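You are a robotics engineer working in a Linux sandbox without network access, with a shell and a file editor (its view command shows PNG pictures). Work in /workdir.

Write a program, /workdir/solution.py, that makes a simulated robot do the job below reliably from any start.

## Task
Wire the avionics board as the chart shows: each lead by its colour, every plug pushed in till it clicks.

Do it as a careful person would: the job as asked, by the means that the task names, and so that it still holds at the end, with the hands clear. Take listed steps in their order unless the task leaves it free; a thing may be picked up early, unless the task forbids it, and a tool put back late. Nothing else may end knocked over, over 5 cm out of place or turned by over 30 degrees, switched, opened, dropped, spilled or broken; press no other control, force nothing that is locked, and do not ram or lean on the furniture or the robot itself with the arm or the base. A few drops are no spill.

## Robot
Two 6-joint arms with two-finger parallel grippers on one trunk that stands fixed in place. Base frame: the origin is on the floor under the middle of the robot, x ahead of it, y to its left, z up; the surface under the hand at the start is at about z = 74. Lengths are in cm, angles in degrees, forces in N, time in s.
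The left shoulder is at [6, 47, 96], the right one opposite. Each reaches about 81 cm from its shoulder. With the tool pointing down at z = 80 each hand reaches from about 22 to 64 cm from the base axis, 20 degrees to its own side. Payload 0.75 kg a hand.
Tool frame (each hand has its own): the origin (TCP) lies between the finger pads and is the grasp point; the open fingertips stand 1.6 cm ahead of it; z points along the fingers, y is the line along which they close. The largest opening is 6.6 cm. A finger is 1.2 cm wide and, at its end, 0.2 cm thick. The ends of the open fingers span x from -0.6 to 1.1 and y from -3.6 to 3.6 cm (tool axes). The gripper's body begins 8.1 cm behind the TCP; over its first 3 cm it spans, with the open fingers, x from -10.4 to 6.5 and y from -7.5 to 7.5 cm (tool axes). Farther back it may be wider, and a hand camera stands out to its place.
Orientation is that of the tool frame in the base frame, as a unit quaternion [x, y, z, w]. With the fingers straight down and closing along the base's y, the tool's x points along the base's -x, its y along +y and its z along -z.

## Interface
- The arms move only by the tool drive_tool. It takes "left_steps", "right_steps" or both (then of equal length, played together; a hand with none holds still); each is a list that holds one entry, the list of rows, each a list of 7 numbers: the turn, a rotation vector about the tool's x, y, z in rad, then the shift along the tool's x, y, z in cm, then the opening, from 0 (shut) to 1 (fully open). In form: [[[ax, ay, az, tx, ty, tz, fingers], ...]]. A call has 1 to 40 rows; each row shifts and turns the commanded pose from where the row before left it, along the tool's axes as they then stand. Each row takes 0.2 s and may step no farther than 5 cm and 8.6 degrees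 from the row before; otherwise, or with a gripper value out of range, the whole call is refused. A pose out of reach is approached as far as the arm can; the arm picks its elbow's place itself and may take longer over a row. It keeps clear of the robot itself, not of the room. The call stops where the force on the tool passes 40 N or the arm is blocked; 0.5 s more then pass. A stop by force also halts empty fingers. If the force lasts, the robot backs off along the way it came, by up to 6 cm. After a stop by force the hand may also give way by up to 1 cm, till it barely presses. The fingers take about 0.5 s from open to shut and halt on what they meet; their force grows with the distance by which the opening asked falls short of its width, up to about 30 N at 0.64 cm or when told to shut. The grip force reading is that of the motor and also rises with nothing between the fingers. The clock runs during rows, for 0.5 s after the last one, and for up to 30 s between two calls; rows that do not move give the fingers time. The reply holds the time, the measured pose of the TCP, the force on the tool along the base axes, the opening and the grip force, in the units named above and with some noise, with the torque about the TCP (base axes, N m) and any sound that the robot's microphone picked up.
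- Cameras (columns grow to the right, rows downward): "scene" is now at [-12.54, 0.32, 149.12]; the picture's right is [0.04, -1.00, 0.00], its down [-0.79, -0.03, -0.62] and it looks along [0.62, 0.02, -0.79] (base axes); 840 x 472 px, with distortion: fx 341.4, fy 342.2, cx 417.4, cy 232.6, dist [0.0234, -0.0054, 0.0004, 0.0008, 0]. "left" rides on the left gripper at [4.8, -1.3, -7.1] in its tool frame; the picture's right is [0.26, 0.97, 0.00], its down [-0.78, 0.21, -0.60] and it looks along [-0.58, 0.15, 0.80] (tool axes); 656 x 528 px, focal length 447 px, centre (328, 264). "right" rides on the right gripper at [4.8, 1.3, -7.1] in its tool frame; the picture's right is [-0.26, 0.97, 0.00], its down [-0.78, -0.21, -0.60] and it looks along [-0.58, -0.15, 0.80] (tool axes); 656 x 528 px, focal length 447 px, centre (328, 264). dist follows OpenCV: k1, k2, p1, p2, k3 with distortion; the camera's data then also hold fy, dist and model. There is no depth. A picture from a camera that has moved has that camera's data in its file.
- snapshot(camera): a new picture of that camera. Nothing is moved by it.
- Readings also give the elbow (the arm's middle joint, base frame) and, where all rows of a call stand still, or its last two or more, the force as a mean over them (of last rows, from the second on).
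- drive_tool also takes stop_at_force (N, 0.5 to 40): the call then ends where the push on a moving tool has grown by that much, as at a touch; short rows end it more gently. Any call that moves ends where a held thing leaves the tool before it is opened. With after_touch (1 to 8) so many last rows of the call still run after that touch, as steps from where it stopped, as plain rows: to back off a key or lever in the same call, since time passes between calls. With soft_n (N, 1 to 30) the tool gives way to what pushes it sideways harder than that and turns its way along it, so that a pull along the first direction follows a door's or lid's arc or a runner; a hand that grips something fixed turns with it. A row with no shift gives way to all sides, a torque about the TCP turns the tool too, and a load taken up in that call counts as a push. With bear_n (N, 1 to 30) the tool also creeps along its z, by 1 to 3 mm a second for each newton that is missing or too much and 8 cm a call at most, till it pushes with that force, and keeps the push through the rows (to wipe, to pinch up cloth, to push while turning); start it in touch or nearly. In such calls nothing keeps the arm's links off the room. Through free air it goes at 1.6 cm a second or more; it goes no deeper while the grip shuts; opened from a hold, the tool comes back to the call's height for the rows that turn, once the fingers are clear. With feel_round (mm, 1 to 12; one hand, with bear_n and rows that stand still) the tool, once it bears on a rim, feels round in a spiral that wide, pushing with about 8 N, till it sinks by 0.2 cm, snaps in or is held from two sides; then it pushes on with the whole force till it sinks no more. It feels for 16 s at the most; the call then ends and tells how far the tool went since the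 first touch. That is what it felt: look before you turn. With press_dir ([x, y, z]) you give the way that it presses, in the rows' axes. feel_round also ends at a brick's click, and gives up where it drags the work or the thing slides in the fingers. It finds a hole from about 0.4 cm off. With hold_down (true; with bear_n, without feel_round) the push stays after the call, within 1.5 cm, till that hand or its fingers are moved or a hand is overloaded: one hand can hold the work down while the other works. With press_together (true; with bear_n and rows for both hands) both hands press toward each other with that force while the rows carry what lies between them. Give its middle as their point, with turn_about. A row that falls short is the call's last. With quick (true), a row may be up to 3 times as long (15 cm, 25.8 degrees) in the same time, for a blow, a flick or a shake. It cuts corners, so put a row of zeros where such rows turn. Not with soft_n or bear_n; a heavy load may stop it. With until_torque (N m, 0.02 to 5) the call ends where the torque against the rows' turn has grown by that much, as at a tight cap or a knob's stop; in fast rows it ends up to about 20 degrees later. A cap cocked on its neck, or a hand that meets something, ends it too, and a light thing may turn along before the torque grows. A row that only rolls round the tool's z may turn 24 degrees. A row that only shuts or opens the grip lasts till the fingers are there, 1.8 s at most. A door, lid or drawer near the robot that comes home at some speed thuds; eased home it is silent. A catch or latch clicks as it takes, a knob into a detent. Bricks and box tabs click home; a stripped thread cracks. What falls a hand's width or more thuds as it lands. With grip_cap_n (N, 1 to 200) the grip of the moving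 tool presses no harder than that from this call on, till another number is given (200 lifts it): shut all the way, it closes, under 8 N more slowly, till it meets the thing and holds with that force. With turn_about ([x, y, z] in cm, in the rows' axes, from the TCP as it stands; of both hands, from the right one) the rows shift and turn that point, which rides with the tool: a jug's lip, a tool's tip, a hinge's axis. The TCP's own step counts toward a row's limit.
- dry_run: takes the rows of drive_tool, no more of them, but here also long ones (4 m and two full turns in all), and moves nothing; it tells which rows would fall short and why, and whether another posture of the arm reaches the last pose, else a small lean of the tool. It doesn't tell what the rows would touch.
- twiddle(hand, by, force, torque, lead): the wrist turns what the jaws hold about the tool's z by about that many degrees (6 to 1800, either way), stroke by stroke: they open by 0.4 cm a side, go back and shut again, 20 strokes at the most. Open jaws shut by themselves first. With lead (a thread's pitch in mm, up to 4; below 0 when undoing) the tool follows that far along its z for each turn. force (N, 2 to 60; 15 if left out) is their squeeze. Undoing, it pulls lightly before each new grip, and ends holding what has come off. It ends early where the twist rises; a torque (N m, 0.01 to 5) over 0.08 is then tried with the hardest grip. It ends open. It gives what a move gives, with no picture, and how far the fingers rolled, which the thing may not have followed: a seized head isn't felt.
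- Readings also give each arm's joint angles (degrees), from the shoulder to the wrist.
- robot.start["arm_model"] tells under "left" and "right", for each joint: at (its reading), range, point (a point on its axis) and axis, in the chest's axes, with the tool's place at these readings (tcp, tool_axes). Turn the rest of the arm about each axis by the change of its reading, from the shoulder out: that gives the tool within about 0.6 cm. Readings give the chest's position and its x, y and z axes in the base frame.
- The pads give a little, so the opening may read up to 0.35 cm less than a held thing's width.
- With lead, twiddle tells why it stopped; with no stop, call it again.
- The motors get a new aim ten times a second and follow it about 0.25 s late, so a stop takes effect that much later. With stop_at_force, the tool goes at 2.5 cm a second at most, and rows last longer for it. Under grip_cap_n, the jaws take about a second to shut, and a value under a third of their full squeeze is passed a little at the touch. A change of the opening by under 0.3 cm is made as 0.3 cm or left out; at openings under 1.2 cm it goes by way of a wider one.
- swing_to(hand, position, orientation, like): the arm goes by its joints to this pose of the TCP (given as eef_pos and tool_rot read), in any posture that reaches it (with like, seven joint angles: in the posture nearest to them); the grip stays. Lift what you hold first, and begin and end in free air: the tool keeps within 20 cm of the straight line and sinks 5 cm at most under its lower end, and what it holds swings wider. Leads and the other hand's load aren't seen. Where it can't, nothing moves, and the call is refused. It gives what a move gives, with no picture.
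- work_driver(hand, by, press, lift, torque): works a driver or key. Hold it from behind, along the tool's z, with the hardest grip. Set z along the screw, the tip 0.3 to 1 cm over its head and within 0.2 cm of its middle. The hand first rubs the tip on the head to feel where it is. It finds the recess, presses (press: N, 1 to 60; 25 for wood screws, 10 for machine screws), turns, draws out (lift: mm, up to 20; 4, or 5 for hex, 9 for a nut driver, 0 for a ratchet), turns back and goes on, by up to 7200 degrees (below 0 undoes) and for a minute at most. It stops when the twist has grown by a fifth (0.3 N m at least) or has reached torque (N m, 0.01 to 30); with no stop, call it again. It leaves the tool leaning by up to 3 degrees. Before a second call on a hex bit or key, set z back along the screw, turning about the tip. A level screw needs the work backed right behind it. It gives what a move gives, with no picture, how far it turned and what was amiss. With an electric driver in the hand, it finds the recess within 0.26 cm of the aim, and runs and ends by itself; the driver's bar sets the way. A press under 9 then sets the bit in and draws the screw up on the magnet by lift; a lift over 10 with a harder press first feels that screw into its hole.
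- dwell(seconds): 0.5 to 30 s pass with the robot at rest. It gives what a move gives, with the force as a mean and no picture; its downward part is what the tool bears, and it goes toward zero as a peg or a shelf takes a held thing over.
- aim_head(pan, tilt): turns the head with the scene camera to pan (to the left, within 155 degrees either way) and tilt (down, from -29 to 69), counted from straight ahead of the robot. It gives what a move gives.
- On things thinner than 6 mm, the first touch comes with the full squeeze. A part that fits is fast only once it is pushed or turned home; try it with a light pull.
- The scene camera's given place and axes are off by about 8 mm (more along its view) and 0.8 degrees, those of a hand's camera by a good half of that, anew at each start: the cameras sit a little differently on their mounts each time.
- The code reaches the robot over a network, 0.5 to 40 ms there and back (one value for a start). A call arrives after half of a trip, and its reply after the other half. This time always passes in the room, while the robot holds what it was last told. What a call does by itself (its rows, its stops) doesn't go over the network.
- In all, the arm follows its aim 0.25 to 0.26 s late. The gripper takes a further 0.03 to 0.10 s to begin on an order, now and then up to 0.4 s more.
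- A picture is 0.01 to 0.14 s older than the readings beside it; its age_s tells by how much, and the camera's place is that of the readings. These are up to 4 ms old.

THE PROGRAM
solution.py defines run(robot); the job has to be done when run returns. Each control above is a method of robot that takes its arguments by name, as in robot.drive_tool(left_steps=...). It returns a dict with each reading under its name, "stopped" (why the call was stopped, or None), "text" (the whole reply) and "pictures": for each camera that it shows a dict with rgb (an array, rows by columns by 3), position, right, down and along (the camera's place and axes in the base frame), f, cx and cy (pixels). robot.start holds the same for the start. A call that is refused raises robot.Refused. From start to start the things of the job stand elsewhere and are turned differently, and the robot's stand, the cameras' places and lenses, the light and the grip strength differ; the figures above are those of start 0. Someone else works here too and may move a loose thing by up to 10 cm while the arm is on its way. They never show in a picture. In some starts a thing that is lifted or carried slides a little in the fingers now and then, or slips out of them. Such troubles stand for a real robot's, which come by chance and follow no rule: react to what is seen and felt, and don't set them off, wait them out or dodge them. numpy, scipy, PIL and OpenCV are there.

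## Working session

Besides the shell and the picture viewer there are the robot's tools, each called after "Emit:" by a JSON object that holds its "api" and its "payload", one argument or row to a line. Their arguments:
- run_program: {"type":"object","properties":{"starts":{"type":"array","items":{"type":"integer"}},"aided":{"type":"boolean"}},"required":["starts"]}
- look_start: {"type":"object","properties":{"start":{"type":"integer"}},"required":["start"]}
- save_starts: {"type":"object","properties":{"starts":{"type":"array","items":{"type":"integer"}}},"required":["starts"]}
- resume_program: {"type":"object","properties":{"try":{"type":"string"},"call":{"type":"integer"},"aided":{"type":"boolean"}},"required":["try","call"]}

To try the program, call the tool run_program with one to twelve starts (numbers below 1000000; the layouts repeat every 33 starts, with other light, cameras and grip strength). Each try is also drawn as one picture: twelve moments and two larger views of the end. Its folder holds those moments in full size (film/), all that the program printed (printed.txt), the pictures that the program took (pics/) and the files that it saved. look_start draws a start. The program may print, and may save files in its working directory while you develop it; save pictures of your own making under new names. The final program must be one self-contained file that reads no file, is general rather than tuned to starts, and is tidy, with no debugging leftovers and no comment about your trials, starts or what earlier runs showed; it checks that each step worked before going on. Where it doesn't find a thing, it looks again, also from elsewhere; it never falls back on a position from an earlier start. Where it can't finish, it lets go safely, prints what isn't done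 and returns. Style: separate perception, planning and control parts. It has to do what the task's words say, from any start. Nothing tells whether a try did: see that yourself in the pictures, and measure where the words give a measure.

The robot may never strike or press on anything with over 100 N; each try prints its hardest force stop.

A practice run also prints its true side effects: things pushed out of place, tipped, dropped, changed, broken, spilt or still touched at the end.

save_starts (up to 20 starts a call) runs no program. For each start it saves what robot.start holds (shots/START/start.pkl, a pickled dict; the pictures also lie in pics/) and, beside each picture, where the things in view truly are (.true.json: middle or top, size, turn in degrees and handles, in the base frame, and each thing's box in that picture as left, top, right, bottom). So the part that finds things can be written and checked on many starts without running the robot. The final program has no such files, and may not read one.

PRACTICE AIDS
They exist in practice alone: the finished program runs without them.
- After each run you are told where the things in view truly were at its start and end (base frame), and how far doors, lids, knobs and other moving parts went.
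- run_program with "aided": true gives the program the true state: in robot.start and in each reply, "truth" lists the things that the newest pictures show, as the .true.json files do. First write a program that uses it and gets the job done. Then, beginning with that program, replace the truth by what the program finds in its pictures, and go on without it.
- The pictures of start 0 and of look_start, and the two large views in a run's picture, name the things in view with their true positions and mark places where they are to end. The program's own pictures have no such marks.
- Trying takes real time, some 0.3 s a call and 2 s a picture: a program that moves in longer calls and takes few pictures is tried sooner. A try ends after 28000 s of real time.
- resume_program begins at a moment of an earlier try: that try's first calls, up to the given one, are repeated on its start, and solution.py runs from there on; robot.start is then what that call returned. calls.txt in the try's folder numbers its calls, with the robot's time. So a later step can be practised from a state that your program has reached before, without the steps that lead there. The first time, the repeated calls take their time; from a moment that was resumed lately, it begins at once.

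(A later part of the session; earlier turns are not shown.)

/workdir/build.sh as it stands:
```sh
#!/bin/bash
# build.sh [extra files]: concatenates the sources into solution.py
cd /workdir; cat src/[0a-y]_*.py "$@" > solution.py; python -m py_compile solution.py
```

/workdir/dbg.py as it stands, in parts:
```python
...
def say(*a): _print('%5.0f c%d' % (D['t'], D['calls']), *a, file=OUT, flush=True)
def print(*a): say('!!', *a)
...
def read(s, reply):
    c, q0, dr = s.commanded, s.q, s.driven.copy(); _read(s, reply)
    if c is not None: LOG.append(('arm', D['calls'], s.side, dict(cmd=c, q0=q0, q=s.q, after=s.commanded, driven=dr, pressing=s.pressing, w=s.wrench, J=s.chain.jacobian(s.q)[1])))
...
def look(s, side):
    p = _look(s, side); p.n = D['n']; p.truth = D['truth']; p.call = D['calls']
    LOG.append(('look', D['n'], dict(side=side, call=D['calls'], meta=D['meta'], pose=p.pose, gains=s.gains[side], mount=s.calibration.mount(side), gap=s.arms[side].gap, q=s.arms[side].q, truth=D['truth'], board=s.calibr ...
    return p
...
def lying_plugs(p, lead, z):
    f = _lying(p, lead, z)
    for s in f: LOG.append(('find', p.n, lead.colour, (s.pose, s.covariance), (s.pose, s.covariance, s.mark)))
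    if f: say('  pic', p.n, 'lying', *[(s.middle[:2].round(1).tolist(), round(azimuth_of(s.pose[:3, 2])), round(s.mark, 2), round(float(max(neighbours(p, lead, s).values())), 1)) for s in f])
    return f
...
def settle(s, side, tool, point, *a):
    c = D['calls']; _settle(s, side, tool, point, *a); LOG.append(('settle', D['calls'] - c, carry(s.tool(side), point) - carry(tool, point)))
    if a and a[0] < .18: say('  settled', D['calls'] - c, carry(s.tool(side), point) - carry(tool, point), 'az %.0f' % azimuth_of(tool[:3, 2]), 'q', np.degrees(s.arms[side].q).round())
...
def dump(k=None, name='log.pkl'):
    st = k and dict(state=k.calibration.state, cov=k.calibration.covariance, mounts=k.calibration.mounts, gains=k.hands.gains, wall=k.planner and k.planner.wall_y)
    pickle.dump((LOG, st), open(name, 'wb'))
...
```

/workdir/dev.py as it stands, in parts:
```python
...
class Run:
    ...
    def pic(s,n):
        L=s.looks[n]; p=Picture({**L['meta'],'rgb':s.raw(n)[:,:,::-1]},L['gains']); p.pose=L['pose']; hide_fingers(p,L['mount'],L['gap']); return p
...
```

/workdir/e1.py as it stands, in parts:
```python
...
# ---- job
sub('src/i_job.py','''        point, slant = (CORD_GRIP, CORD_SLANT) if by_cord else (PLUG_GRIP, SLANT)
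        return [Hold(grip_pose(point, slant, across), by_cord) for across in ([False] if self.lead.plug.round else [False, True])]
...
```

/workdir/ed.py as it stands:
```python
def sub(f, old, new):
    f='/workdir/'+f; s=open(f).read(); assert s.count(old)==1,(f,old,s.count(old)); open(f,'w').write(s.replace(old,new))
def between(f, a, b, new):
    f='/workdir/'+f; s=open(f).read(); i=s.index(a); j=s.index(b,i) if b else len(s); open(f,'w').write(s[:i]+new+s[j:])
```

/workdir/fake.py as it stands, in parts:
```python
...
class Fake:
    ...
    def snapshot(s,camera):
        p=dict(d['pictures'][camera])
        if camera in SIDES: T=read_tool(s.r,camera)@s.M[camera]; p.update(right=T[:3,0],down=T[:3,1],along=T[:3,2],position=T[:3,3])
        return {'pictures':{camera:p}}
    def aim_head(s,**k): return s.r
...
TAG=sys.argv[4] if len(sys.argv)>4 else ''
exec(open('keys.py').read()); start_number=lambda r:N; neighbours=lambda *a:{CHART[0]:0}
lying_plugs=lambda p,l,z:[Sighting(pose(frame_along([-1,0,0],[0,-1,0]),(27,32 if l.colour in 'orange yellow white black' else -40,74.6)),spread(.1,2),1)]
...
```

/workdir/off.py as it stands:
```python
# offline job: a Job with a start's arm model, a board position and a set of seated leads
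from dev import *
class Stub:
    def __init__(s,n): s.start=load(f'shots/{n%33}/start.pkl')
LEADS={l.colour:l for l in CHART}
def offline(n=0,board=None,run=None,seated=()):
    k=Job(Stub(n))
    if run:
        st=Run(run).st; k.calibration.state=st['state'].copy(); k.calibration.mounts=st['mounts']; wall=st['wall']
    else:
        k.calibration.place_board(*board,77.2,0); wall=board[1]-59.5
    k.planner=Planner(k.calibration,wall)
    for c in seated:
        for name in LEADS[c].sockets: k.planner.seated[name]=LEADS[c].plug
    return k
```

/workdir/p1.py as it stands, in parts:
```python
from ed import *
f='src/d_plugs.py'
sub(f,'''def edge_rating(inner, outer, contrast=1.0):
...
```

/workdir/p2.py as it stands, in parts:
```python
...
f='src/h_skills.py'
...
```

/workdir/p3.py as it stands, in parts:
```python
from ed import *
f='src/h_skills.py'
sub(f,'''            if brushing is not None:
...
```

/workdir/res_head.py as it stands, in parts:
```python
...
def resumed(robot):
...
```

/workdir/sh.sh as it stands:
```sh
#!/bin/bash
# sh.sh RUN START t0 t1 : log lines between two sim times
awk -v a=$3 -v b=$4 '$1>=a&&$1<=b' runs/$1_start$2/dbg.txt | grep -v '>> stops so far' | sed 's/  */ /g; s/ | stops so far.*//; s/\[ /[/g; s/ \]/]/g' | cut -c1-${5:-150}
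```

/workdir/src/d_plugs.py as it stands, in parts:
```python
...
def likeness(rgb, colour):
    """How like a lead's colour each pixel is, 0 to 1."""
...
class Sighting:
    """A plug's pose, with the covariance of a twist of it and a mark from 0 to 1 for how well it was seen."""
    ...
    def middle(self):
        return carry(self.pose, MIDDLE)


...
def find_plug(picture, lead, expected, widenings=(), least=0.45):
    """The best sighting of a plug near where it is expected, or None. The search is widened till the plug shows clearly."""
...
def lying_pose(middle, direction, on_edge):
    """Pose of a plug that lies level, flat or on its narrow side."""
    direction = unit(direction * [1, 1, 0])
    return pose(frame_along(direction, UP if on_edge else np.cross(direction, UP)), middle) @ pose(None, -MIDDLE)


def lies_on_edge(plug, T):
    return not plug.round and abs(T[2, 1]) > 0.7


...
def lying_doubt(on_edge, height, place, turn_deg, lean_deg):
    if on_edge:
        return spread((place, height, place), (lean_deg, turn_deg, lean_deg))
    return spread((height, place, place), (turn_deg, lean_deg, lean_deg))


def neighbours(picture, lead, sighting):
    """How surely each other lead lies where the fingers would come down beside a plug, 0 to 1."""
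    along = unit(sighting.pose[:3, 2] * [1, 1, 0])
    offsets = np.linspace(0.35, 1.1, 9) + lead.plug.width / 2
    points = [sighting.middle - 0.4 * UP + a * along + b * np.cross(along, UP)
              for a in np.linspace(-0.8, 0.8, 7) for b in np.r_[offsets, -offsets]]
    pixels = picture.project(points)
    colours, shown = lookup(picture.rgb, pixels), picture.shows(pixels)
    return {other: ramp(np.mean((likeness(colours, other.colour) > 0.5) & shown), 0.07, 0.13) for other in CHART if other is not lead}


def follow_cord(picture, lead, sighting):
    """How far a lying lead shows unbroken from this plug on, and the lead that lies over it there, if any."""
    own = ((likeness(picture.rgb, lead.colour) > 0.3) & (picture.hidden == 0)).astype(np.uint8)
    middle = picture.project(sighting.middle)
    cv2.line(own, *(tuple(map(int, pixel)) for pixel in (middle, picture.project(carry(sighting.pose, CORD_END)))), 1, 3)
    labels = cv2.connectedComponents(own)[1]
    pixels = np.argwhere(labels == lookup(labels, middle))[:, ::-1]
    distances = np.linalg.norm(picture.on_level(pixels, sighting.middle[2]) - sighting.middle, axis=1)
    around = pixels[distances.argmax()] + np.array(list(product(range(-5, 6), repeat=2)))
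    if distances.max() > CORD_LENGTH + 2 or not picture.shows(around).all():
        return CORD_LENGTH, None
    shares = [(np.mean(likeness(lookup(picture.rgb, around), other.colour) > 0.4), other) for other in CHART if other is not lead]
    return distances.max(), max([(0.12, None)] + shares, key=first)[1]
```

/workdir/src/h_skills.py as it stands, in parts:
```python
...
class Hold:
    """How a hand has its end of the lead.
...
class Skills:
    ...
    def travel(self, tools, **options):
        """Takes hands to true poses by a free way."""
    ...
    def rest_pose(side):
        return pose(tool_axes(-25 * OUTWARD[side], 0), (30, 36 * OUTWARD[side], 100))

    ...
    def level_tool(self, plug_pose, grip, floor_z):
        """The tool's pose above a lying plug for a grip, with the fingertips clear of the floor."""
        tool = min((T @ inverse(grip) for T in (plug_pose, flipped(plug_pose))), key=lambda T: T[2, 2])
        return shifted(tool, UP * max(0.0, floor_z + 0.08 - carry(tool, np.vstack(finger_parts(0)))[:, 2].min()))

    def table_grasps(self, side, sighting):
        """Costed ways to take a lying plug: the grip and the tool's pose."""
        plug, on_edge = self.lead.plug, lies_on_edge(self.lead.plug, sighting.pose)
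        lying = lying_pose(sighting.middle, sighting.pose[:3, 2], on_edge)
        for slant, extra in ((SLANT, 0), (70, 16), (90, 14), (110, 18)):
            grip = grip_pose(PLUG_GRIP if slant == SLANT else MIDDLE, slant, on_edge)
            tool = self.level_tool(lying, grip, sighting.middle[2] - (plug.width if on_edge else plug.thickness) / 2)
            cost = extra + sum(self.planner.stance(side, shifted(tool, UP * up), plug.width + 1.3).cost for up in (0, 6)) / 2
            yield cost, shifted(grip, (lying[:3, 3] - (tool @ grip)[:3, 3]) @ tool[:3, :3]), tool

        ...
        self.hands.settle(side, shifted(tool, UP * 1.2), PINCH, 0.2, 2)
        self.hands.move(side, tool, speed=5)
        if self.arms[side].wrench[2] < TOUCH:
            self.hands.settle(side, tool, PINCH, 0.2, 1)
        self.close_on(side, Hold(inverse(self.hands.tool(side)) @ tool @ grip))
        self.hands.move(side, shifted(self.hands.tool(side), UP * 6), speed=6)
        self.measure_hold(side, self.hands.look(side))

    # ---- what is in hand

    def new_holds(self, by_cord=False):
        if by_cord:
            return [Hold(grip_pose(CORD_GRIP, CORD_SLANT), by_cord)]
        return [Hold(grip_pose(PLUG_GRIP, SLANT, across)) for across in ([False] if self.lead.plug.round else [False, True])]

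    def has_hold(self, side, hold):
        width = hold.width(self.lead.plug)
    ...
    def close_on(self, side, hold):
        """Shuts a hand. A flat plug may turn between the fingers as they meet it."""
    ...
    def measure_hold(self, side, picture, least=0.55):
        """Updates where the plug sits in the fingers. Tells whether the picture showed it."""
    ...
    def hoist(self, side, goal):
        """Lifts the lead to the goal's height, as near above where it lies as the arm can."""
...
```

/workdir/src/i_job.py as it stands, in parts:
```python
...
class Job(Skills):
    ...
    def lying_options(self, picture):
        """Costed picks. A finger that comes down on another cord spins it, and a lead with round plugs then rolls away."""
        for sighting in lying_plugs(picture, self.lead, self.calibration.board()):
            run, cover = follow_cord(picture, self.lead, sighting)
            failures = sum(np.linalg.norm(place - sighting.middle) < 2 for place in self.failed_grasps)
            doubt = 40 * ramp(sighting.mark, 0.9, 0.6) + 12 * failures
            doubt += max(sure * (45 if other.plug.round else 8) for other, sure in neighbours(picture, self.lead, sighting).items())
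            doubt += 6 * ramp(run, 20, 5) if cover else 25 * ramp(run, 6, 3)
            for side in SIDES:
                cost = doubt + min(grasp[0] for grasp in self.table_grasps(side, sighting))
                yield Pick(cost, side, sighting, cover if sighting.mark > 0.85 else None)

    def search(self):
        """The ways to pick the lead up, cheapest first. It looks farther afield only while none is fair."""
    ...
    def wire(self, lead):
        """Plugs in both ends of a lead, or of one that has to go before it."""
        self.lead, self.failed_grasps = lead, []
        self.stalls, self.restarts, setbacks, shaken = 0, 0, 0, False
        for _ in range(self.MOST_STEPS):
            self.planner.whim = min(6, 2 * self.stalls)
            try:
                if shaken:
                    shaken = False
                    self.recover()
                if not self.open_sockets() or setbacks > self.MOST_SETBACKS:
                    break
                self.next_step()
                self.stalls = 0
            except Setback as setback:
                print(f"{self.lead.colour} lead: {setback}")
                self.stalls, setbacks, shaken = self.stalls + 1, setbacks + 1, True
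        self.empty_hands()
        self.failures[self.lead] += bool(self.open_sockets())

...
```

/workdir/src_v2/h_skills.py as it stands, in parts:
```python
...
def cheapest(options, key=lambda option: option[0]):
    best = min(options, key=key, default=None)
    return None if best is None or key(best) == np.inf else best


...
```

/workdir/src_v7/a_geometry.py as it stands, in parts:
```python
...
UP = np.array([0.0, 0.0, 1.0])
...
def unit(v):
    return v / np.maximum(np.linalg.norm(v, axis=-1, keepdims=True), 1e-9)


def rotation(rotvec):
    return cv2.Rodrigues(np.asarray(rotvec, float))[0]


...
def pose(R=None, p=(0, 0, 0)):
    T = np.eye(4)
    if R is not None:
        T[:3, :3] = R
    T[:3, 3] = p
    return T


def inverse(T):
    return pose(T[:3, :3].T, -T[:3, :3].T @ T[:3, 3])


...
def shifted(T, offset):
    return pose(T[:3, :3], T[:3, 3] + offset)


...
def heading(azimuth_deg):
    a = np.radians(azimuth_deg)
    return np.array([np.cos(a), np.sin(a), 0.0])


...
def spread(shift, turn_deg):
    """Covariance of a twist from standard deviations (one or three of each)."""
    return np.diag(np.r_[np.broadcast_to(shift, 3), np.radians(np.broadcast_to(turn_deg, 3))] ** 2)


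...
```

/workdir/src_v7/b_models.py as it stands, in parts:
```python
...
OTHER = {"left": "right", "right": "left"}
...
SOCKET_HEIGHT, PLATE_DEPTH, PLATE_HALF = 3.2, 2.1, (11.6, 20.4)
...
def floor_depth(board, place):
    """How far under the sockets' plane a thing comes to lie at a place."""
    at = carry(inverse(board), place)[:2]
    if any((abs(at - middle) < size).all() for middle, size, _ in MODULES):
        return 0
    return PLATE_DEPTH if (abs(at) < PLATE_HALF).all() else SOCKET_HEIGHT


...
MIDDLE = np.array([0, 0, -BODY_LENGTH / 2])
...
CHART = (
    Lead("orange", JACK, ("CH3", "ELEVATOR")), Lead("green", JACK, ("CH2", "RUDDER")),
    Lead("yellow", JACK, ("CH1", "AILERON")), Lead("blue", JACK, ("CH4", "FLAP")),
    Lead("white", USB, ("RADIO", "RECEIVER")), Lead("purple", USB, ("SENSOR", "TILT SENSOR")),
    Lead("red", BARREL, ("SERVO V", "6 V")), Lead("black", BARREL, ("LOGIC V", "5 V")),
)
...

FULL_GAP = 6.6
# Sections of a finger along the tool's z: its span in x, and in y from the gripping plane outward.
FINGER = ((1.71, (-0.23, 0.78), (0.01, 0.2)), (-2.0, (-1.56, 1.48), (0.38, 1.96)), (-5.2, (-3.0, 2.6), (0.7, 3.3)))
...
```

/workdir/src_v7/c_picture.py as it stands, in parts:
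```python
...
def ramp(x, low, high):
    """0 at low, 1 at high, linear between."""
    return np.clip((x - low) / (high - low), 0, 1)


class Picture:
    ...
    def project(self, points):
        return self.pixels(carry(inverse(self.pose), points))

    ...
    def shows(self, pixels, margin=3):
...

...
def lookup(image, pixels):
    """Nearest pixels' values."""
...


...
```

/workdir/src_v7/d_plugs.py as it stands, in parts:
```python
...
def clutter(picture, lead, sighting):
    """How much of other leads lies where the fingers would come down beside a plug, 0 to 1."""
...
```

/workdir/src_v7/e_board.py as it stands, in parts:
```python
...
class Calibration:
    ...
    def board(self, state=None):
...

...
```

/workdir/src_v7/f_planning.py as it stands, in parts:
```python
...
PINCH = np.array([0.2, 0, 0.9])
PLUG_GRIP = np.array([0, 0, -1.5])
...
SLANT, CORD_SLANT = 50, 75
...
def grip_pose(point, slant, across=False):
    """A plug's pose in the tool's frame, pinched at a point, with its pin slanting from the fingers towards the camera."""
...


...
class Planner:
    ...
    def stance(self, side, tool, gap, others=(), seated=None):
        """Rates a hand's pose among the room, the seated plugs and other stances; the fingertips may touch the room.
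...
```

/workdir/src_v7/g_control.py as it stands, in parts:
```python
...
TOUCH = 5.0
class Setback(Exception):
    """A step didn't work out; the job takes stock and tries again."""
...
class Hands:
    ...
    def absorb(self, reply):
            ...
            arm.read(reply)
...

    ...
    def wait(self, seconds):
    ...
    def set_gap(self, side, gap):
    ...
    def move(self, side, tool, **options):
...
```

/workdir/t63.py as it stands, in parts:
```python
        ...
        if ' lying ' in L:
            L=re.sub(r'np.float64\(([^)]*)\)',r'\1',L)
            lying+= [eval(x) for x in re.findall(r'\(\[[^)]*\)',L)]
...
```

Emit:
{"api": "resume_program", "payload": {
  "try": "019_start26",
  "call": 213,
  "aided": true
}}

```text
start 26: the program ran to its end; ended at 683 s after 246 calls; force stops 0; side effects: none; picture: runs/021_start26/film.png
truly, at the start (base frame, cm): yellow lead middle [45.2, 23.1, 74.3]; yellow plug middle [31.3, 22.1, 74.6], turned -88.0 degrees; yellow plug middle [59.2, 23.0, 74.6], turned -88.0 degrees; green lead middle [50.1, -40.3, 74.3]; green plug middle [36.5, -37.2, 74.6], turned -100.0 degrees; green plug middle [63.9, -42.0, 74.6], turned -95.0 degrees; orange lead middle [52.7, 31.4, 74.3]; orange plug middle [38.8, 30.0, 74.6], turned -87.0 degrees; orange plug middle [66.7, 31.6, 74.6], turned -87.0 degrees; blue lead middle [37.7, -49.0, 74.3]; blue plug middle [24.1, -52.1, 74.6], turned -75.0 degrees; blue plug middle [51.0, -44.8, 74.6], turned -74.0 degrees; white lead middle [39.6, 14.5, 74.3]; white plug middle [25.9, 12.9, 74.5], turned -86.0 degrees; white plug middle [53.3, 15.0, 74.5], turned -86.0 degrees; red lead middle [52.7, -51.0, 74.3]
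truly, at the end (base frame, cm): yellow lead middle [51.1, -0.4, 82.9]; yellow plug middle [50.3, 6.0, 78.3], turned -100.0 degrees; yellow plug middle [45.3, -4.2, 78.3], turned 108.0 degrees; green lead middle [51.5, -10.1, 82.0]; green plug middle [50.3, -14.0, 78.3], turned -80.0 degrees; green plug middle [45.3, -7.4, 78.3], turned -45.0 degrees; orange lead middle [51.4, -8.9, 81.9]; orange plug middle [50.3, -4.0, 78.3], turned -111.0 degrees; orange plug middle [45.3, -10.6, 78.2], turned 103.0 degrees; blue lead middle [50.5, -19.4, 81.9]; blue plug middle [50.3, -24.0, 78.3], turned 18.0 degrees; blue plug middle [45.3, -13.8, 78.5], turned 158.0 degrees; white lead middle [39.6, 14.5, 74.3]; white plug middle [25.9, 12.9, 74.5], turned -86.0 degrees; white plug middle [53.3, 15.0, 74.5], turned -86.0 degrees; red lead middle [41.5, -11.6, 79.4]
```

```bash
cd /workdir; grep -v "press\|  pic .* mark\|sockets 1\|settled\|hold \|PLAN " runs/021_start26/dbg.txt | sed 's/  */ /g; s/np.float64//g' | cut -c1-170; grep "plan \|!!\|RESULT\|Error" fake/26r.txt | cut -c1-120 | tail -12
```

```text
 322 c7 pic 3 lying ([51.3, -43.8], 15, 1.0, 0.0) ([25.2, -51.5], -163, 0.93, 0.0)
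 325 c9 pic 4 lying ([25.1, -51.7], -163, 1.0, 0.0) ([51.2, -43.9], 16, 0.91, 0.0)
 325 c9 pic 3 lying ([40.1, -47.0], 171, 0.97, 1.0)
 325 c9 pic 4 lying ([40.1, -47.1], 171, 0.97, 1.0) ([66.6, -51.9], -11, 0.78, 0.0)
 349 c19 pic 9 lying ([40.0, -47.0], 170, 0.96, 1.0)
 353 c21 pic 10 lying ([40.0, -47.1], 171, 0.97, 1.0)
 357 c23 pic 11 lying ([66.8, -51.9], -11, 1.0, 0.4) ([40.1, -47.0], 171, 0.89, 1.0)
 360 c25 pic 12 lying ([66.8, -52.0], -10, 0.99, 0.0) ([40.0, -47.1], 171, 0.93, 1.0)
 383 c37 pic 18 lying ([39.9, -47.2], 171, 0.92, 1.0) ([66.8, -52.1], -11, 0.9, 0.0)
 383 c37 TAKE_FROM_TABLE red right
 392 c45 closed right 1.06 grip [-0.13 0.01 1.38] slant 50 az 171 
 393 c48 step pic 22 [[37.8, -47.0, 74.4], [24.2, -44.2, 74.6]]
 393 c48 plan 1.2 left 6 V {'left': 'plug', 'right': 'plug'}
 393 c48 PASS_LOOSE_PLUG red right
 410 c54 TAKE_HANGING red left plug
 416 c62 closed left 1.06 grip [ 0.12 -0. 0.8 ] slant 50 az -75 
 416 c64 step pic 28 [[32.5, -57.4, 74.6], [18.9, -60.1, 74.6], [45.4, -52.5, 74.7]]
 416 c64 plan 1.2 left SERVO V {'left': 'plug', 'right': 'plug'}
 416 c64 PLUG_IN red left SERVO V
 428 c72 >> heard: snap
 435 c78 step pic 30 [[28.8, -52.4, 74.6], [42.7, -51.4, 74.6]]
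 435 c78 PLUG_IN red right 6 V
 449 c87 >> heard: snap
 457 c93 step pic 32 [[28.8, -52.4, 74.6], [42.7, -51.4, 74.6]]
 457 c93 LAY_DOWN red
 457 c93 RESULT red True
 457 c94 pic 33 scene
 462 c96 pic 34 lying ([43.1, -50.6], 11, 0.93, 0.0)
 466 c98 pic 35 lying ([43.1, -50.7], 11, 1.0, 0.0)
 466 c98 TAKE_FROM_TABLE blue right
 479 c105 closed right 1.06 grip [-0.11 0. 1.16] slant 50 az 12 
 480 c108 step pic 39 [[29.2, -52.4, 77.7], [42.7, -51.1, 80.9]]
 480 c108 plan 16.1 right CH4 {'right': 'plug', 'left': 'cord'}
 480 c108 PASS_LOOSE_PLUG blue right
 509 c115 TAKE_HANGING blue left cord
 515 c121 closed left 0.08 grip [ 0.16 -0. 1. ] slant 75 az -101 
 515 c122 step pic 43 [[38.5, -14.3, 105.3], [38.8, -15.0, 91.5], [35.2, -12.1, 111.2]]
 515 c122 plan 14.3 right CH4 {'right': 'plug', 'left': 'cord'}
 515 c122 PLUG_IN blue right CH4
 543 c142 >> heard: snap
 551 c148 step pic 45 [[43.2, -9.9, 88.2], [37.5, -8.6, 86.5], [45.3, -13.8, 78.5]]
 551 c148 PASS_LOOSE_PLUG blue left
 551 c148 meet from anchor [-3. -5. 8.] taker az 80 holder az -80 rel -17
 564 c153 TAKE_HANGING blue right plug
 570 c159 closed right 1.06 grip [ 0.31 -0. 0.74] slant 50 az 91 
 570 c161 step pic 51 [[45.3, -14.3, 89.1], [42.4, -17.9, 87.5], [45.3, -13.8, 78.5]]
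 576 c165 step pic 52 [[45.3, -13.7, 88.9], [42.4, -17.8, 87.4], [45.3, -13.8, 78.5]]
 576 c165 PLUG_IN blue right FLAP
 588 c173 >> heard: snap
 596 c179 step pic 54 [[50.5, -19.4, 81.9], [50.3, -24.0, 78.3], [45.3, -13.8, 78.5]]
 596 c179 LAY_DOWN blue
 596 c179 RESULT blue True
 596 c180 pic 55 scene
 603 c182 pic 56 lying ([56.4, -40.0], -6, (0.95), 0.0) ([28.8, -39.6], -179, (0.94), 0.0)
 607 c184 pic 57 lying ([28.8, -39.6], -179, (1.0), 0.0) ([56.3, -40.0], -5, (0.99), 0.0)
 607 c184 TAKE_FROM_TABLE purple right
 616 c191 closed right 1.6 grip [-0.1 -0. 1.29] slant 50 az -179 
 617 c194 step pic 61 [[50.5, -19.4, 81.9], [50.3, -24.0, 78.3], [45.3, -13.8, 78.5]]
 617 c194 plan 7.8 left SENSOR {'left': 'across', 'right': 'plug'}
 617 c194 PASS_LOOSE_PLUG purple right
 632 c200 TAKE_HANGING purple left across
 645 c212 closed left 0.87 grip [ 0.16 -0.01 0.95] slant 50 az -106 across
 645 c214 step pic 69 [[50.5, -19.4, 81.9], [50.3, -24.0, 78.3], [45.3, -13.8, 78.5]]
 645 c214 plan 8.7 left SENSOR {'left': 'across', 'right': 'plug'}
 645 c214 PLUG_IN purple left SENSOR
 658 c225 >> heard: snap
 667 c231 step pic 71 [[50.5, -19.4, 81.9], [50.3, -24.0, 78.3], [45.3, -13.8, 78.5]]
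 667 c231 PLUG_IN purple right TILT SENSOR
 676 c239 >> heard: snap
 683 c245 step pic 73 [[50.5, -19.4, 81.9], [50.3, -24.0, 78.3], [45.3, -13.8, 78.5]]
 683 c245 LAY_DOWN purple
 683 c245 RESULT purple True
 683 c246 pic 74 scene
  434 c374   plan 24.1 right TILT SENSOR {'right': 'plug', 'left': 'cord'}
  455 c392 !! purple lead: no place to pass the lead
  461 c398 !! purple lead: no place to pass the lead
  469 c405 !! purple lead: no place to pass the lead
  480 c417   plan 37.2 right SENSOR {'right': 'across', 'left': 'cord'}
  489 c421   plan 13.2 right SENSOR {'right': 'across', 'left': 'cord'}
  499 c434   plan 13.2 right SENSOR {'right': 'across', 'left': 'cord'}
  557 c474 RESULT purple True
  571 c492   plan 6.2 right LOGIC V {'right': 'plug', 'left': 'plug'}
  585 c504   plan 5.8 right LOGIC V {'right': 'plug', 'left': 'plug'}
  618 c528 RESULT black True
  628 c537 !! cpu 86.05075263977051
```

```bash
cd /workdir && cat > e3.py <<'E'
from ed import *
between('src/d_plugs.py','def neighbours(','def follow_cord(','''def clutter(picture, lead, sighting, shift=0.0, margin=FINGER_MARGIN):
    """The area that another lead covers where fingers come down a margin off a lying plug's sides, shift nearer its pin."""
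    along = unit(sighting.pose[:3, 2] * [1, 1, 0])
    offsets = np.arange(0.35, margin + 0.46, 0.1) + lead.plug.width / 2
    points = [sighting.middle - 0.4 * UP + a * along + b * np.cross(along, UP)
              for a in shift + np.arange(-0.6, 0.61, 0.1) for b in np.r_[offsets, -offsets]]
    pixels = picture.project(points)
    colours, shown = lookup(picture.rgb, pixels), picture.shows(pixels)
    return max(0.01 * np.sum((likeness(colours, other.colour) > 0.5) & shown) for other in CHART if other is not lead)


def clear_grip(picture, lead, sighting):
    """The shift and the margin that keep the fingers off other leads. A finger would spin a cord, and its lead roll away."""
    options = product((0, 0.35, -0.6), (FINGER_MARGIN, 0.35))
    return min(options, key=lambda option: max(0.04, clutter(picture, lead, sighting, *option)))


''')
sub('src/b_models.py','FULL_GAP = 6.6\n','FULL_GAP, FINGER_MARGIN = 6.6, 0.65\n')
sub('src/i_job.py','''        """Costed picks. A finger that comes down on another cord spins it, and a lead with round plugs then rolls away."""
''','')
sub('src/i_job.py','''            doubt = 40 * ramp(sighting.mark, 0.9, 0.6) + 12 * failures
            doubt += max(sure * (45 if other.plug.round else 8) for other, sure in neighbours(picture, self.lead, sighting).items())
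''','''            doubt = 40 * ramp(sighting.mark, 0.9, 0.6) + 12 * ramp(clutter(picture, self.lead, sighting), 0.15, 0.3) + 12 * failures
''')
between('src/h_skills.py','    def table_grasps(','    # ---- what is in hand','''    def table_grasps(self, side, sighting, shift=0.0):
        """Costed ways to take a lying plug, shift nearer its pin than usual: the grip and the tool's pose."""
        plug, on_edge = self.lead.plug, lies_on_edge(self.lead.plug, sighting.pose)
        lying = lying_pose(sighting.middle, sighting.pose[:3, 2], on_edge)
        for slant, extra in ((SLANT, 0), (70, 16), (90, 14), (110, 18)):
            grip = grip_pose((PLUG_GRIP if slant == SLANT else MIDDLE) + [0, 0, shift], slant, on_edge)
            tool = self.level_tool(lying, grip, sighting.middle[2] - (plug.width if on_edge else plug.thickness) / 2)
            cost = extra + sum(self.planner.stance(side, shifted(tool, UP * up), plug.width + 1.3).cost for up in (0, 6)) / 2
            yield cost, shifted(grip, (lying[:3, 3] - (tool @ grip)[:3, 3]) @ tool[:3, :3]), tool

    def look_down_on(self, side, sighting, height, margin, doubt):
        """Brings the open hand to a height over a lying plug. Gives its picture, and where the plug lies in that."""
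        grasp = cheapest(self.table_grasps(side, sighting))
        if grasp is None:
            raise Setback("the plug lies out of reach")
        self.arms[side].opening = (self.lead.plug.width + 2 * margin) / FULL_GAP
        if height > 3:
            self.travel({side: shifted(grasp[2], UP * height), OTHER[side]: self.rest_pose(OTHER[side])})
        else:
            self.hands.move(side, shifted(grasp[2], UP * height))
        picture, wider = self.hands.look(side), lying_doubt(lies_on_edge(self.lead.plug, sighting.pose), 0.5, 1.2, 16, 10)
        seen = find_plug(picture, self.lead, Sighting(sighting.pose, doubt), [wider], 0.68)
        if seen is None:
            raise Setback("the plug isn't where it was")
        return picture, seen

    def take_from_table(self, side, sighting):
        on_edge = lies_on_edge(self.lead.plug, sighting.pose)
        height_doubt, lean_doubt = (0.25, 3) if floor_depth(self.calibration.board(), sighting.middle) == SOCKET_HEIGHT else (0.8, 10)
        picture, rough = self.look_down_on(side, sighting, 6, 1.25, lying_doubt(on_edge, height_doubt, 1.2, 8, lean_doubt))
        shift, margin = clear_grip(picture, self.lead, rough)
        _, fine = self.look_down_on(side, rough, 2, FINGER_MARGIN, lying_doubt(on_edge, 0.15, 0.3, 4, 3))
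        _, grip, tool = cheapest(self.table_grasps(side, fine, shift)) or cheapest(self.table_grasps(side, rough))
        if margin < FINGER_MARGIN:
            self.hands.set_gap(side, self.lead.plug.width + 2 * margin)
        self.hands.settle(side, shifted(tool, UP * 1.2), PINCH, 0.3 * margin, 2)
        self.hands.move(side, tool, speed=5)
        if self.arms[side].wrench[2] < TOUCH:
            self.hands.settle(side, tool, PINCH, 0.2, 1)
        self.close_on(side, Hold(inverse(self.hands.tool(side)) @ tool @ grip))
        self.hands.move(side, shifted(self.hands.tool(side), UP * 6), speed=6)
        self.measure_hold(side, self.hands.look(side))

''')
sub('dbg.py',"round(float(max(neighbours(p, lead, s).values())), 1))","round(float(clutter(p, lead, s)), 2))")
sub('fake.py',"neighbours=lambda *a:{CHART[0]:0}","clutter=lambda *a:0")
open('dbg.py','a').write('''_clear = clear_grip
def clear_grip(p, lead, s):
    r = _clear(p, lead, s)
    if r != (0, FINGER_MARGIN): say('  clear grip', r, clutter(p, lead, s), clutter(p, lead, s, *r))
    return r
''')
E
python e3.py && cat > t68.py <<'E'
from dev import *
import re
LEADS={l.colour:l for l in CHART}; N=0
for d in sorted(glob.glob('runs/01[6-9]_start*')):
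    if not os.path.exists(d+'/log.pkl'): continue
    R=Run(d[5:]); L=open(d+'/dbg.txt').read().split('\n')
    for i,l in enumerate(L):
        if 'TAKE_FROM_TABLE' in l and ' mark ' in L[i+1]:
            n=int(re.search(r'pic (\d+)',L[i+1]).group(1)); m,c,e,r=[f for f in R.finds if f[0]==n][0]
            p=R.pic(n); s=Sighting(*r); g=clear_grip(p,LEADS[c],s); N+=1
            if g!=(0,FINGER_MARGIN): print(d[5:],n,c,g,'%.2f %.2f'%(clutter(p,LEADS[c],s),clutter(p,LEADS[c],s,*g)))
print(N)
E
python t68.py
```

```text
016_start0 62 white (-0.6, 0.35) 0.39 0.21
016_start18 28 green (-0.6, 0.65) 0.37 0.22
016_start2 41 yellow (-0.6, 0.65) 0.43 0.41
016_start6 40 yellow (0.35, 0.65) 0.31 0.22
017_start0 82 white (0, 0.35) 0.20 0.01
017_start4 62 white (-0.6, 0.65) 0.35 0.28
017_start6 40 yellow (0.35, 0.65) 0.29 0.23
019_start26 56 red (0.35, 0.35) 0.46 0.13
348
```

```bash
cd /workdir && cat > r1.py <<'E'
def run(robot):
    k = resumed(robot); H = k.hands
    def watch(what, n, pause=2.0):
        for i in range(n):
            H.snapshot('scene'); say(what, [t['centre'] for t in D['truth'] or [] if t['name'].startswith('blue')])
            if i < n - 1: H.wait(pause)
    try:
        k.lead = LEADS['red']
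        _close = k.close_on
        def close_on(side, hold):
            say('F', k.arms[side].wrench[:3]); watch('down', 1); _close(side, hold); watch('closed', 1)
        k.close_on = close_on
        H.absorb(k.robot.aim_head(pan=-45, tilt=55))
        k.take_from_table('right', Sighting(lying_pose(np.array([40.1, -47.1, 74.4]), heading(171), False), spread(.1, 2), 1))
        watch('lifted', 2)
        k.hoist('right', pose(None, [37, -18, 112.4]))
        watch('hoisted', 3)
    except Exception: say(traceback.format_exc())
    finally: dump(k)
E
./build.sh dbg.py res_head.py r1.py
```

```text
(no output)
```

Emit:
{"api": "resume_program", "payload": {
  "try": "019_start26",
  "call": 213,
  "aided": true
}}

```text
start 26: the program ran to its end; ended at 336 s after 23 calls; force stops 0; side effects: av blue lead a on the floor; av blue lead b on the floor; av red lead a is still touched; picture: runs/022_start26/film.png
truly, at the start (base frame, cm): yellow lead middle [45.2, 23.1, 74.3]; yellow plug middle [31.3, 22.1, 74.6], turned -88.0 degrees; yellow plug middle [59.2, 23.0, 74.6], turned -88.0 degrees; green lead middle [50.1, -40.3, 74.3]; green plug middle [36.5, -37.2, 74.6], turned -100.0 degrees; green plug middle [63.9, -42.0, 74.6], turned -95.0 degrees; orange lead middle [52.7, 31.4, 74.3]; orange plug middle [38.8, 30.0, 74.6], turned -87.0 degrees; orange plug middle [66.7, 31.6, 74.6], turned -87.0 degrees; blue lead middle [37.7, -49.0, 74.3]; blue plug middle [24.1, -52.1, 74.6], turned -75.0 degrees; blue plug middle [51.0, -44.8, 74.6], turned -74.0 degrees; white lead middle [39.6, 14.5, 74.3]; white plug middle [25.9, 12.9, 74.5], turned -86.0 degrees; white plug middle [53.3, 15.0, 74.5], turned -86.0 degrees; red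 lead middle [52.7, -51.0, 74.3]
truly, at the end (base frame, cm): yellow lead middle [51.1, -0.4, 82.9]; yellow plug middle [50.3, 6.0, 78.3], turned -100.0 degrees; yellow plug middle [45.3, -4.2, 78.3], turned 108.0 degrees; green lead middle [51.5, -10.1, 82.0]; green plug middle [50.3, -14.0, 78.3], turned -80.0 degrees; green plug middle [45.3, -7.4, 78.3], turned -45.0 degrees; orange lead middle [51.4, -8.9, 82.0]; orange plug middle [50.3, -4.0, 78.3], turned -111.0 degrees; orange plug middle [45.3, -10.6, 78.2], turned 103.0 degrees; white lead middle [39.6, 14.5, 74.3]; white plug middle [25.9, 12.9, 74.5], turned -86.0 degrees; white plug middle [53.3, 15.0, 74.5], turned -86.0 degrees; red lead middle [59.9, -51.5, 105.9]; red plug middle [56.0, -50.7, 112.1], turned -101.0 degrees; red plug middle [60.8, -51.5, 92.4], turned -113.0 degrees; black lead middle [51.5, 27.5, 74.3]
```

```bash
cd /workdir; sed 's/  */ /g; s/np.float64//g' runs/022_start26/dbg.txt | cut -c1-170
```

```text
 312 c1 TAKE_FROM_TABLE red right
 315 c3 pic 1 mark 0.94 at [ 39.95 -47.06 74.38] moved [-0.15 0.04 -0.02] tilt 89 
 315 c3 clear grip (0.35, 0.35) 0.44 0.12
 316 c5 pic 2 mark 0.94 at [ 39.93 -47.06 74.36] moved [-0.03 0. -0.01] tilt 88 
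 319 c8 settled 2 [-0.04 0.12 0.03] az 171 q [-3. 46. 88. 2. 88. 2.]
 320 c9 F [-3.6 1. 5.7]
 320 c10 down [[37.7, -49.0, 74.3], [24.1, -52.1, 74.6], [51.0, -44.8, 74.6]]
 321 c11 closed right 1.06 grip [-0.29 0. 1.09] slant 50 az 171 
 321 c12 closed [[37.7, -48.4, 74.3], [24.0, -49.5, 74.7], [50.2, -42.8, 74.6]]
 323 c14 pic 5 mark 0.96 at [ 39.81 -47.11 80.23] moved [0.03 0.01 0.04] tilt 89 
 323 c14 hold right True [-0.29 0.01 1.04] slant 49 gap 1.06
 323 c15 lifted [[37.6, -48.2, 74.4], [24.1, -49.5, 74.6], [49.7, -42.0, 74.7]]
 325 c17 lifted [[36.1, -45.7, 74.5], [22.4, -47.4, 74.7], [49.6, -42.3, 74.6]]
 330 c19 hoisted [[37.4, -53.8, 74.4], [23.5, -53.6, 74.7], [51.2, -55.1, 74.6]]
 333 c20 >> heard: thud, thud
 333 c21 hoisted [[11.9, -61.7, 0.4]]
 336 c23 hoisted [[11.9, -61.4, 0.5]]
```

```bash
cd /workdir && cat > t67.py <<'E'
from off import *
k=offline(26,run='019_start26',seated='orange green yellow'.split()); k.lead=LEADS['red']
for az in (-11,-16):
  lying=lying_pose(np.array((66.8,-52,74.4)),heading(az),False)
  for slant in (40,50,60,70,80):
    out=[]
    for lean in (-20,-10,0,10,20):
        grip=grip_pose(PLUG_GRIP,slant); tool=k.level_tool(lying@pose(rotation(UP*np.radians(lean))),grip,73.8)
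        out.append(round(sum(k.planner.stance('right',shifted(tool,UP*up),2.5).cost for up in (0,6))/2,1))
    print(az,slant,*out)
E
python t67.py
cat > r1.py <<'E'
def run(robot):
    k = resumed(robot); H = k.hands
    def watch(what, n, pause=2.0):
        for i in range(n):
            H.snapshot('scene'); say(what, [t['centre'] for t in D['truth'] or [] if t['name'].startswith('blue')])
            if i < n - 1: H.wait(pause)
    try:
        k.lead = LEADS['red']
        _close = k.close_on
        def close_on(side, hold):
            say('F', k.arms[side].wrench[:3]); watch('down', 1); _close(side, hold); watch('closed', 1)
        k.close_on = close_on
        _level = k.level_tool
        k.level_tool = lambda p, g, z: _level(p, g, z + 0.25)
        H.absorb(k.robot.aim_head(pan=-45, tilt=55))
        k.take_from_table('right', Sighting(lying_pose(np.array([40.1, -47.1, 74.4]), heading(171), False), spread(.1, 2), 1))
        watch('lifted', 2)
        k.hoist('right', pose(None, [37, -18, 112.4]))
        watch('hoisted', 3)
    except Exception: say(traceback.format_exc())
    finally: dump(k)
E
./build.sh dbg.py res_head.py r1.py
```

```text
-11 40 inf inf inf inf inf
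-11 50 4.8 5.8 inf inf 14.1
-11 60 2.0 1.2 20.0 inf 4.5
-11 70 2.7 6.3 inf inf inf
-11 80 23.7 inf inf inf inf
-16 40 inf inf inf inf inf
-16 50 4.7 2.7 inf inf inf
-16 60 2.0 0.5 2.3 inf inf
-16 70 1.8 2.1 10.4 inf inf
-16 80 inf 11.2 inf inf inf
```

Emit:
{"api": "resume_program", "payload": {
  "try": "019_start26",
  "call": 213,
  "aided": true
}}

```text
start 26: the program ran to its end; ended at 334 s after 22 calls; force stops 0; side effects: av red lead a is still touched; picture: runs/023_start26/film.png
truly, at the start (base frame, cm): yellow lead middle [45.2, 23.1, 74.3]; yellow plug middle [31.3, 22.1, 74.6], turned -88.0 degrees; yellow plug middle [59.2, 23.0, 74.6], turned -88.0 degrees; green lead middle [50.1, -40.3, 74.3]; green plug middle [36.5, -37.2, 74.6], turned -100.0 degrees; green plug middle [63.9, -42.0, 74.6], turned -95.0 degrees; orange lead middle [52.7, 31.4, 74.3]; orange plug middle [38.8, 30.0, 74.6], turned -87.0 degrees; orange plug middle [66.7, 31.6, 74.6], turned -87.0 degrees; blue lead middle [37.7, -49.0, 74.3]; blue plug middle [24.1, -52.1, 74.6], turned -75.0 degrees; blue plug middle [51.0, -44.8, 74.6], turned -74.0 degrees; white lead middle [39.6, 14.5, 74.3]; white plug middle [25.9, 12.9, 74.5], turned -86.0 degrees; white plug middle [53.3, 15.0, 74.5], turned -86.0 degrees; red lead middle [52.7, -51.0, 74.3]
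truly, at the end (base frame, cm): yellow lead middle [51.1, -0.4, 82.9]; yellow plug middle [50.3, 6.0, 78.3], turned -100.0 degrees; yellow plug middle [45.3, -4.2, 78.3], turned 108.0 degrees; green lead middle [51.5, -10.1, 82.0]; green plug middle [50.3, -14.0, 78.3], turned -80.0 degrees; green plug middle [45.3, -7.4, 78.3], turned -45.0 degrees; orange lead middle [51.4, -8.9, 82.0]; orange plug middle [50.3, -4.0, 78.3], turned -111.0 degrees; orange plug middle [45.3, -10.6, 78.2], turned 103.0 degrees; blue lead middle [37.7, -49.0, 74.3]; blue plug middle [24.1, -52.1, 74.6], turned -75.0 degrees; blue plug middle [51.0, -44.8, 74.6], turned -74.0 degrees; white lead middle [39.6, 14.5, 74.3]; white plug middle [25.9, 12.9, 74.5], turned -86.0 degrees; white plug middle [53.3, 15.0, 74.5], turned -86.0 degrees; red lead middle [60.0, -51.8, 106.0]
```

```bash
cd /workdir; sed 's/  */ /g; s/np.float64//g' runs/023_start26/dbg.txt | cut -c1-170
```

```text
 312 c1 TAKE_FROM_TABLE red right
 315 c3 pic 1 mark 0.93 at [ 39.97 -47.06 74.37] moved [-0.13 0.04 -0.03] tilt 90 
 315 c3 clear grip (0.35, 0.35) 0.46 0.11
 316 c5 pic 2 mark 0.96 at [ 39.92 -47.04 74.38] moved [-0.05 0.02 0. ] tilt 89 
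 318 c7 settled 1 [ 0.09 -0.01 -0.02] az 171 q [-3. 45. 88. 2. 88. 2.]
 319 c8 F [-4.2 1. 2. ]
 319 c9 down [[37.7, -49.0, 74.3], [24.1, -52.1, 74.6], [51.0, -44.8, 74.6]]
 320 c10 closed right 1.06 grip [-0.42 -0. 1.21] slant 50 az 171 
 320 c11 closed [[37.7, -49.0, 74.3], [24.1, -52.1, 74.6], [51.0, -44.8, 74.6]]
 321 c13 pic 5 mark 0.97 at [ 39.98 -46.93 80.32] moved [ 0.02 -0.01 0.02] tilt 89 
 321 c13 hold right True [-0.41 -0.01 1.18] slant 49 gap 1.06
 321 c14 lifted [[37.7, -49.0, 74.3], [24.1, -52.1, 74.6], [51.0, -44.8, 74.6]]
 324 c16 lifted [[37.7, -49.0, 74.3], [24.1, -52.1, 74.6], [51.0, -44.8, 74.6]]
 329 c18 hoisted [[37.7, -49.0, 74.3], [24.1, -52.1, 74.6], [51.0, -44.8, 74.6]]
 332 c20 hoisted [[37.7, -49.0, 74.3], [24.1, -52.1, 74.6], [51.0, -44.8, 74.6]]
 334 c22 hoisted [[37.7, -49.0, 74.3], [24.1, -52.1, 74.6], [51.0, -44.8, 74.6]]
```

```bash
cd /workdir && cat > e3.py <<'E'
from ed import *
between('src/d_plugs.py','def clear_grip(','def follow_cord(','''def clear_grip(picture, lead, sighting):
    """The shift, the margin and the rise that keep the fingers off other leads: one whose cord is spun rolls away."""
    if clutter(picture, lead, sighting) < 0.1:
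        return 0.0, FINGER_MARGIN, 0.0
    options = product((0.0, 0.35, -0.6), (FINGER_MARGIN, 0.35), (0.25,))
    return min(options, key=lambda option: clutter(picture, lead, sighting, *option[:2]))


''')
sub('src/h_skills.py','''    def table_grasps(self, side, sighting, shift=0.0):
        """Costed ways to take a lying plug, shift nearer its pin than usual: the grip and the tool's pose."""''','''    def table_grasps(self, side, sighting, shift=0.0, rise=0.0):
        """Costed ways to take a lying plug, shift nearer its pin and rise higher than usual: the grip and the tool's pose."""''')
sub('src/h_skills.py','sighting.middle[2] - (plug.width if on_edge else plug.thickness) / 2)\n            cost = extra','sighting.middle[2] - (plug.width if on_edge else plug.thickness) / 2 + rise)\n            cost = extra')
sub('src/h_skills.py','shift, margin = clear_grip','shift, margin, rise = clear_grip')
sub('src/h_skills.py','self.table_grasps(side, fine, shift)','self.table_grasps(side, fine, shift, rise)')
sub('src/i_job.py','setbacks > self.MOST_SETBACKS:','setbacks > self.MOST_SETBACKS or (self.stalls > 4 and not self.holds):')
sub('dbg.py','if r != (0, FINGER_MARGIN): say','if r[2]: say')
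sub('dbg.py','clutter(p, lead, s, *r))','clutter(p, lead, s, *r[:2]))')
E
python e3.py; python t58.py 019; ./sh.sh 019 28 690 735 140; ./sh.sh 019 5 372 415 140
```

```text
019_start12 {}
019_start13 {'SERVO V': [(110, (78.5, 3))]}
019_start16 {}
019_start22 {}
019_start26 {}
019_start28 {}
019_start3 {}
019_start30 {'RUDDER': [(55, (78.4, 2))]}
019_start31 {'RECEIVER': [(106, (78.5, 3))]}
019_start32 {'RECEIVER': [(101, (78.5, 3))]}
019_start5 {}
019_start7 {}
 692 c447 settled 3 [-0.09 -0.05 0.02] az -90 q [52. 56. 62. 59. 34. -76.]
 693 c448 press [-0. -0. -6.] tip [-0. -0.11 -0.28] F [-2. 4. 7.] gap 1.05
 694 c449 press [-0. -0. -11.] tip [0.06 -0.16 -0.57] F [-6. 8. 14.] gap 1.05
 696 c450 press [0. 0. -12.] tip [0.04 -0.25 -0.71] F [-4. 7. 17.] gap 1.05
 697 c451 press [-2. 5. -15.] tip [0.05 -0.26 -0.73] F [-1. 3. 21.] gap 1.05
 698 c452 press [-2. 5. -20.] tip [0.07 -0.35 -0.77] F [-0. 0. 24.] gap 1.05
 699 c453 press [-2. 5. -20.] tip [0.07 -0.35 -0.81] F [-0. 2. 24.] gap 1.05
 700 c454 press [-2. 5. -22.] tip [0.08 -0.36 -1.23] F [1. -2. 23.] gap 1.05
 702 c455 >> heard: snap | stopped in row 3 (left hand): the force on the tool passed its limit at 40 N (the readings are from after the sto
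 702 c455 press [-2. 5. -22.] tip [0.02 -0.22 -1.51] F [1. 2. 5.] gap 1.05
 702 c455 !! red lead: a push was stopped: stopped in row 3 (left hand): the force on the tool passed its limit at 40 N (the readings are fr
 709 c459 PLUG_IN red right SERVO V
 714 c462 pic 114 mark 0.94 at [45.91 -7.5 80.32] moved [-0.02 0.01 -0.03] tilt 1 
 714 c462 hold right True [0.08 0.01 1.21] slant 50 gap 1.05
 714 c462 pic 114 right sockets 1 shift [0.02 0.02 0.04]
 716 c463 settled 1 [0.06 0.02 0.08] az -0 q [59. 42. 91. -74. 43. 114.]
 717 c464 press [-0. -0. -6.] tip [0.04 0.09 -0.1] F [-3. -3. 8.] gap 1.05
 718 c465 press [-0. -0. -11.] tip [-0.01 0.07 -0.5] F [-0. -1. 8.] gap 1.05
 719 c466 press [0. 0. -12.] tip [-0.01 0.08 -0.62] F [-2. -3. 13.] gap 1.05
 720 c467 >> heard: snap
 720 c467 press [0. 0. -15.] tip [0.01 0.07 -1.06] F [0. 1. 13.] gap 1.05
 727 c472 LAY_DOWN red
 727 c472 RESULT red True
 727 c473 pic 115 scene
 727 c473 pic 87 lying ([56.5, 22.9], 3, 0.96, 0.1) ([29.3, 22.3], -179, 0.96, 0.1)
 727 c473 pic 88 lying ([56.6, 22.9], 1, 0.94, 0.0) ([29.3, 22.3], -179, 0.91, 0.3)
 373 c265 pic 64 mark 0.96 at [50.79 1.05 80.74] moved [-0.03 0. -0.02] tilt 1 err [0.48 0.35 -0.01] 1
 373 c265 hold right True [0.46 0. 0.97] slant 50 gap 1.04
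 373 c265 pic 64 right sockets 1 shift [0.01 -0.04 0.]
 376 c269 settled 4 [-0.08 0.06 -0.16] az 0 q [60. 60. 55. -61. 53. 96.]
 377 c270 press [-0. -0. -6.] tip [-0.03 0.01 -0.24] F [0. 0. 4.] gap 1.04
 379 c271 press [-0. -0. -11.] tip [0.02 -0.03 -0.83] F [3. 2. 6.] gap 1.04
 380 c272 press [0. 0. -12.] tip [0.05 -0.01 -1.01] F [-3. -4. 15.] gap 1.04
 381 c273 >> heard: snap
 381 c273 press [-1. -1. -15.] tip [0.04 -0.01 -1.46] F [-2. -4. 17.] gap 1.04
 388 c278 PLUG_IN yellow left AILERON
 394 c281 pic 65 mark 0.92 at [55.59 11.28 80.72] moved [0.02 0. -0.03] tilt 2 err [0.48 0.38 -0.03] 3
 394 c281 hold left True [0.07 0. 1.2] slant 50 gap 1.04
 394 c281 pic 65 left sockets 1 shift [0.02 0.01 0.03]
 396 c283 settled 2 [0.05 -0.07 -0.04] az -0 q [46. 45. 84. -72. 36. 105.]
 397 c284 press [-0. -0. -6.] tip [-0.05 -0.06 -0.07] F [-3. 3. 8.] gap 1.04
 398 c285 press [-0. -0. -11.] tip [0.03 -0.08 -0.08] F [-3. 2. 16.] gap 1.04
 399 c286 !! yellow lead: the plug is stuck in AILERON
 400 c287 press [0. 0. 5.] tip [0.12 -0.05 0.13] F [1. -2. -3.] gap 1.04
 403 c291 pic 66 mark 0.87 at [55.53 11.53 81.19] moved [0.02 0. -0.] tilt 1 err [0.42 0.33 -0.06] 1
 403 c291 hold left True [0.06 0. 1.22] slant 51 gap 1.04
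 403 c291 pic 66 left sockets 1 shift [-0.03 0.01 -0.01]
 405 c293 settled 2 [0.1 0.2 -0.15] az -0 q [47. 42. 88. -73. 37. 108.]
 406 c294 settled 1 [0.03 -0.07 0.03] az -0 q [47. 44. 88. -76. 36. 110.]
 407 c296 settled 2 [-0.17 -0.36 -0.11] az -0 q [45. 47. 82. -72. 36. 105.]
 409 c298 settled 2 [-0.12 0.07 0.01] az -0 q [45. 44. 84. -71. 36. 103.]
 411 c301 settled 3 [0.05 0.02 0.05] az -0 q [46. 45. 84. -73. 37. 106.]
 412 c302 press [-0. -0. -6.] tip [0.15 0.08 -0.43] F [-2. 3. 5.] gap 1.04
 414 c303 press [-0. -0. -11.] tip [0.17 0.06 -0.93] F [-3. 2. 10.] gap 1.04
 415 c304 >> heard: snap
 415 c304 press [0. 0. -12.] tip [0.18 0.09 -1.44] F [-4. 3. 11.] gap 1.04
```

```bash
cd /workdir && ./sh.sh 021 26 515 552 130; python t62.py 2 0.9 021:26:44,55
```

```text
 515 c121 closed left 0.08 grip [0.16 -0. 1.] slant 75 az -101 
 515 c122 step pic 43 [[38.5, -14.3, 105.3], [38.8, -15.0, 91.5], [35.2, -12.1, 111.2]]
 515 c122 PLAN blue
 515 c122 plan 14.3 right CH4 {'right': 'plug', 'left': 'cord'}
 515 c122 PLUG_IN blue right CH4
 526 c126 pic 44 mark 0.89 at [45.44 -12.78 80.69] moved [-0.01 0.01 -0.02] tilt 0 err [0.04 0.92 -0.16] 1
 526 c126 hold right True [-0.14 0.01 1.11] slant 48 gap 1.06
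 526 c126 pic 44 right sockets 1 shift [-0. -0.01 -0.02]
 529 c130 settled 4 [0.11 0.02 0.03] az 71 q [29. 32. 111. 94. 32. -129.]
 530 c131 press [-0. -0. -6.] tip [0. 0. -0.34] F [-0. -0. 4.] gap 1.06
 531 c132 press [-0. -0. -11.] tip [-0.04 -0.01 -0.76] F [1. 1. 6.] gap 1.06
 532 c133 press [0. 0. -12.] tip [-0.01 -0.01 -0.91] F [-2. -0. 12.] gap 1.06
 534 c134 press [0. 0. -15.] tip [-0.01 0.01 -1.21] F [-1. -1. 13.] gap 1.06
 535 c135 press [0. 0. -20.] tip [0.02 0.02 -1.26] F [-4. -4. 22.] gap 1.06
 536 c136 press [-2. -2. -20.] tip [-0.01 0.04 -1.25] F [-4. -3. 23.] gap 1.06
 537 c137 press [-2. -2. -22.] tip [-0.02 0.05 -1.26] F [-4. -4. 25.] gap 1.06
 538 c138 press [-3. -3. -22.] tip [0.05 0.07 -1.52] F [-0. -1. 25.] gap 1.06
 539 c139 press [-3. -3. -22.] tip [-0.03 -0.02 -1.62] F [-3. -2. 27.] gap 1.06
 540 c140 press [-3. -3. -22.] tip [0.01 0.04 -1.64] F [-2. -1. 24.] gap 1.06
 542 c141 press [-3. -3. -26.] tip [-0.09 0.05 -1.65] F [-0. 0. 25.] gap 1.06
 543 c142 >> heard: snap
 543 c142 press [-3. -3. -26.] tip [0.05 0.04 -1.78] F [-2. -3. 34.] gap 1.03
 551 c148 step pic 45 [[43.2, -9.9, 88.2], [37.5, -8.6, 86.5], [45.3, -13.8, 78.5]]
 551 c148 PASS_LOOSE_PLUG blue left
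 551 c148 meet from anchor [-3. -5. 8.] taker az 80 holder az -80 rel -17
```

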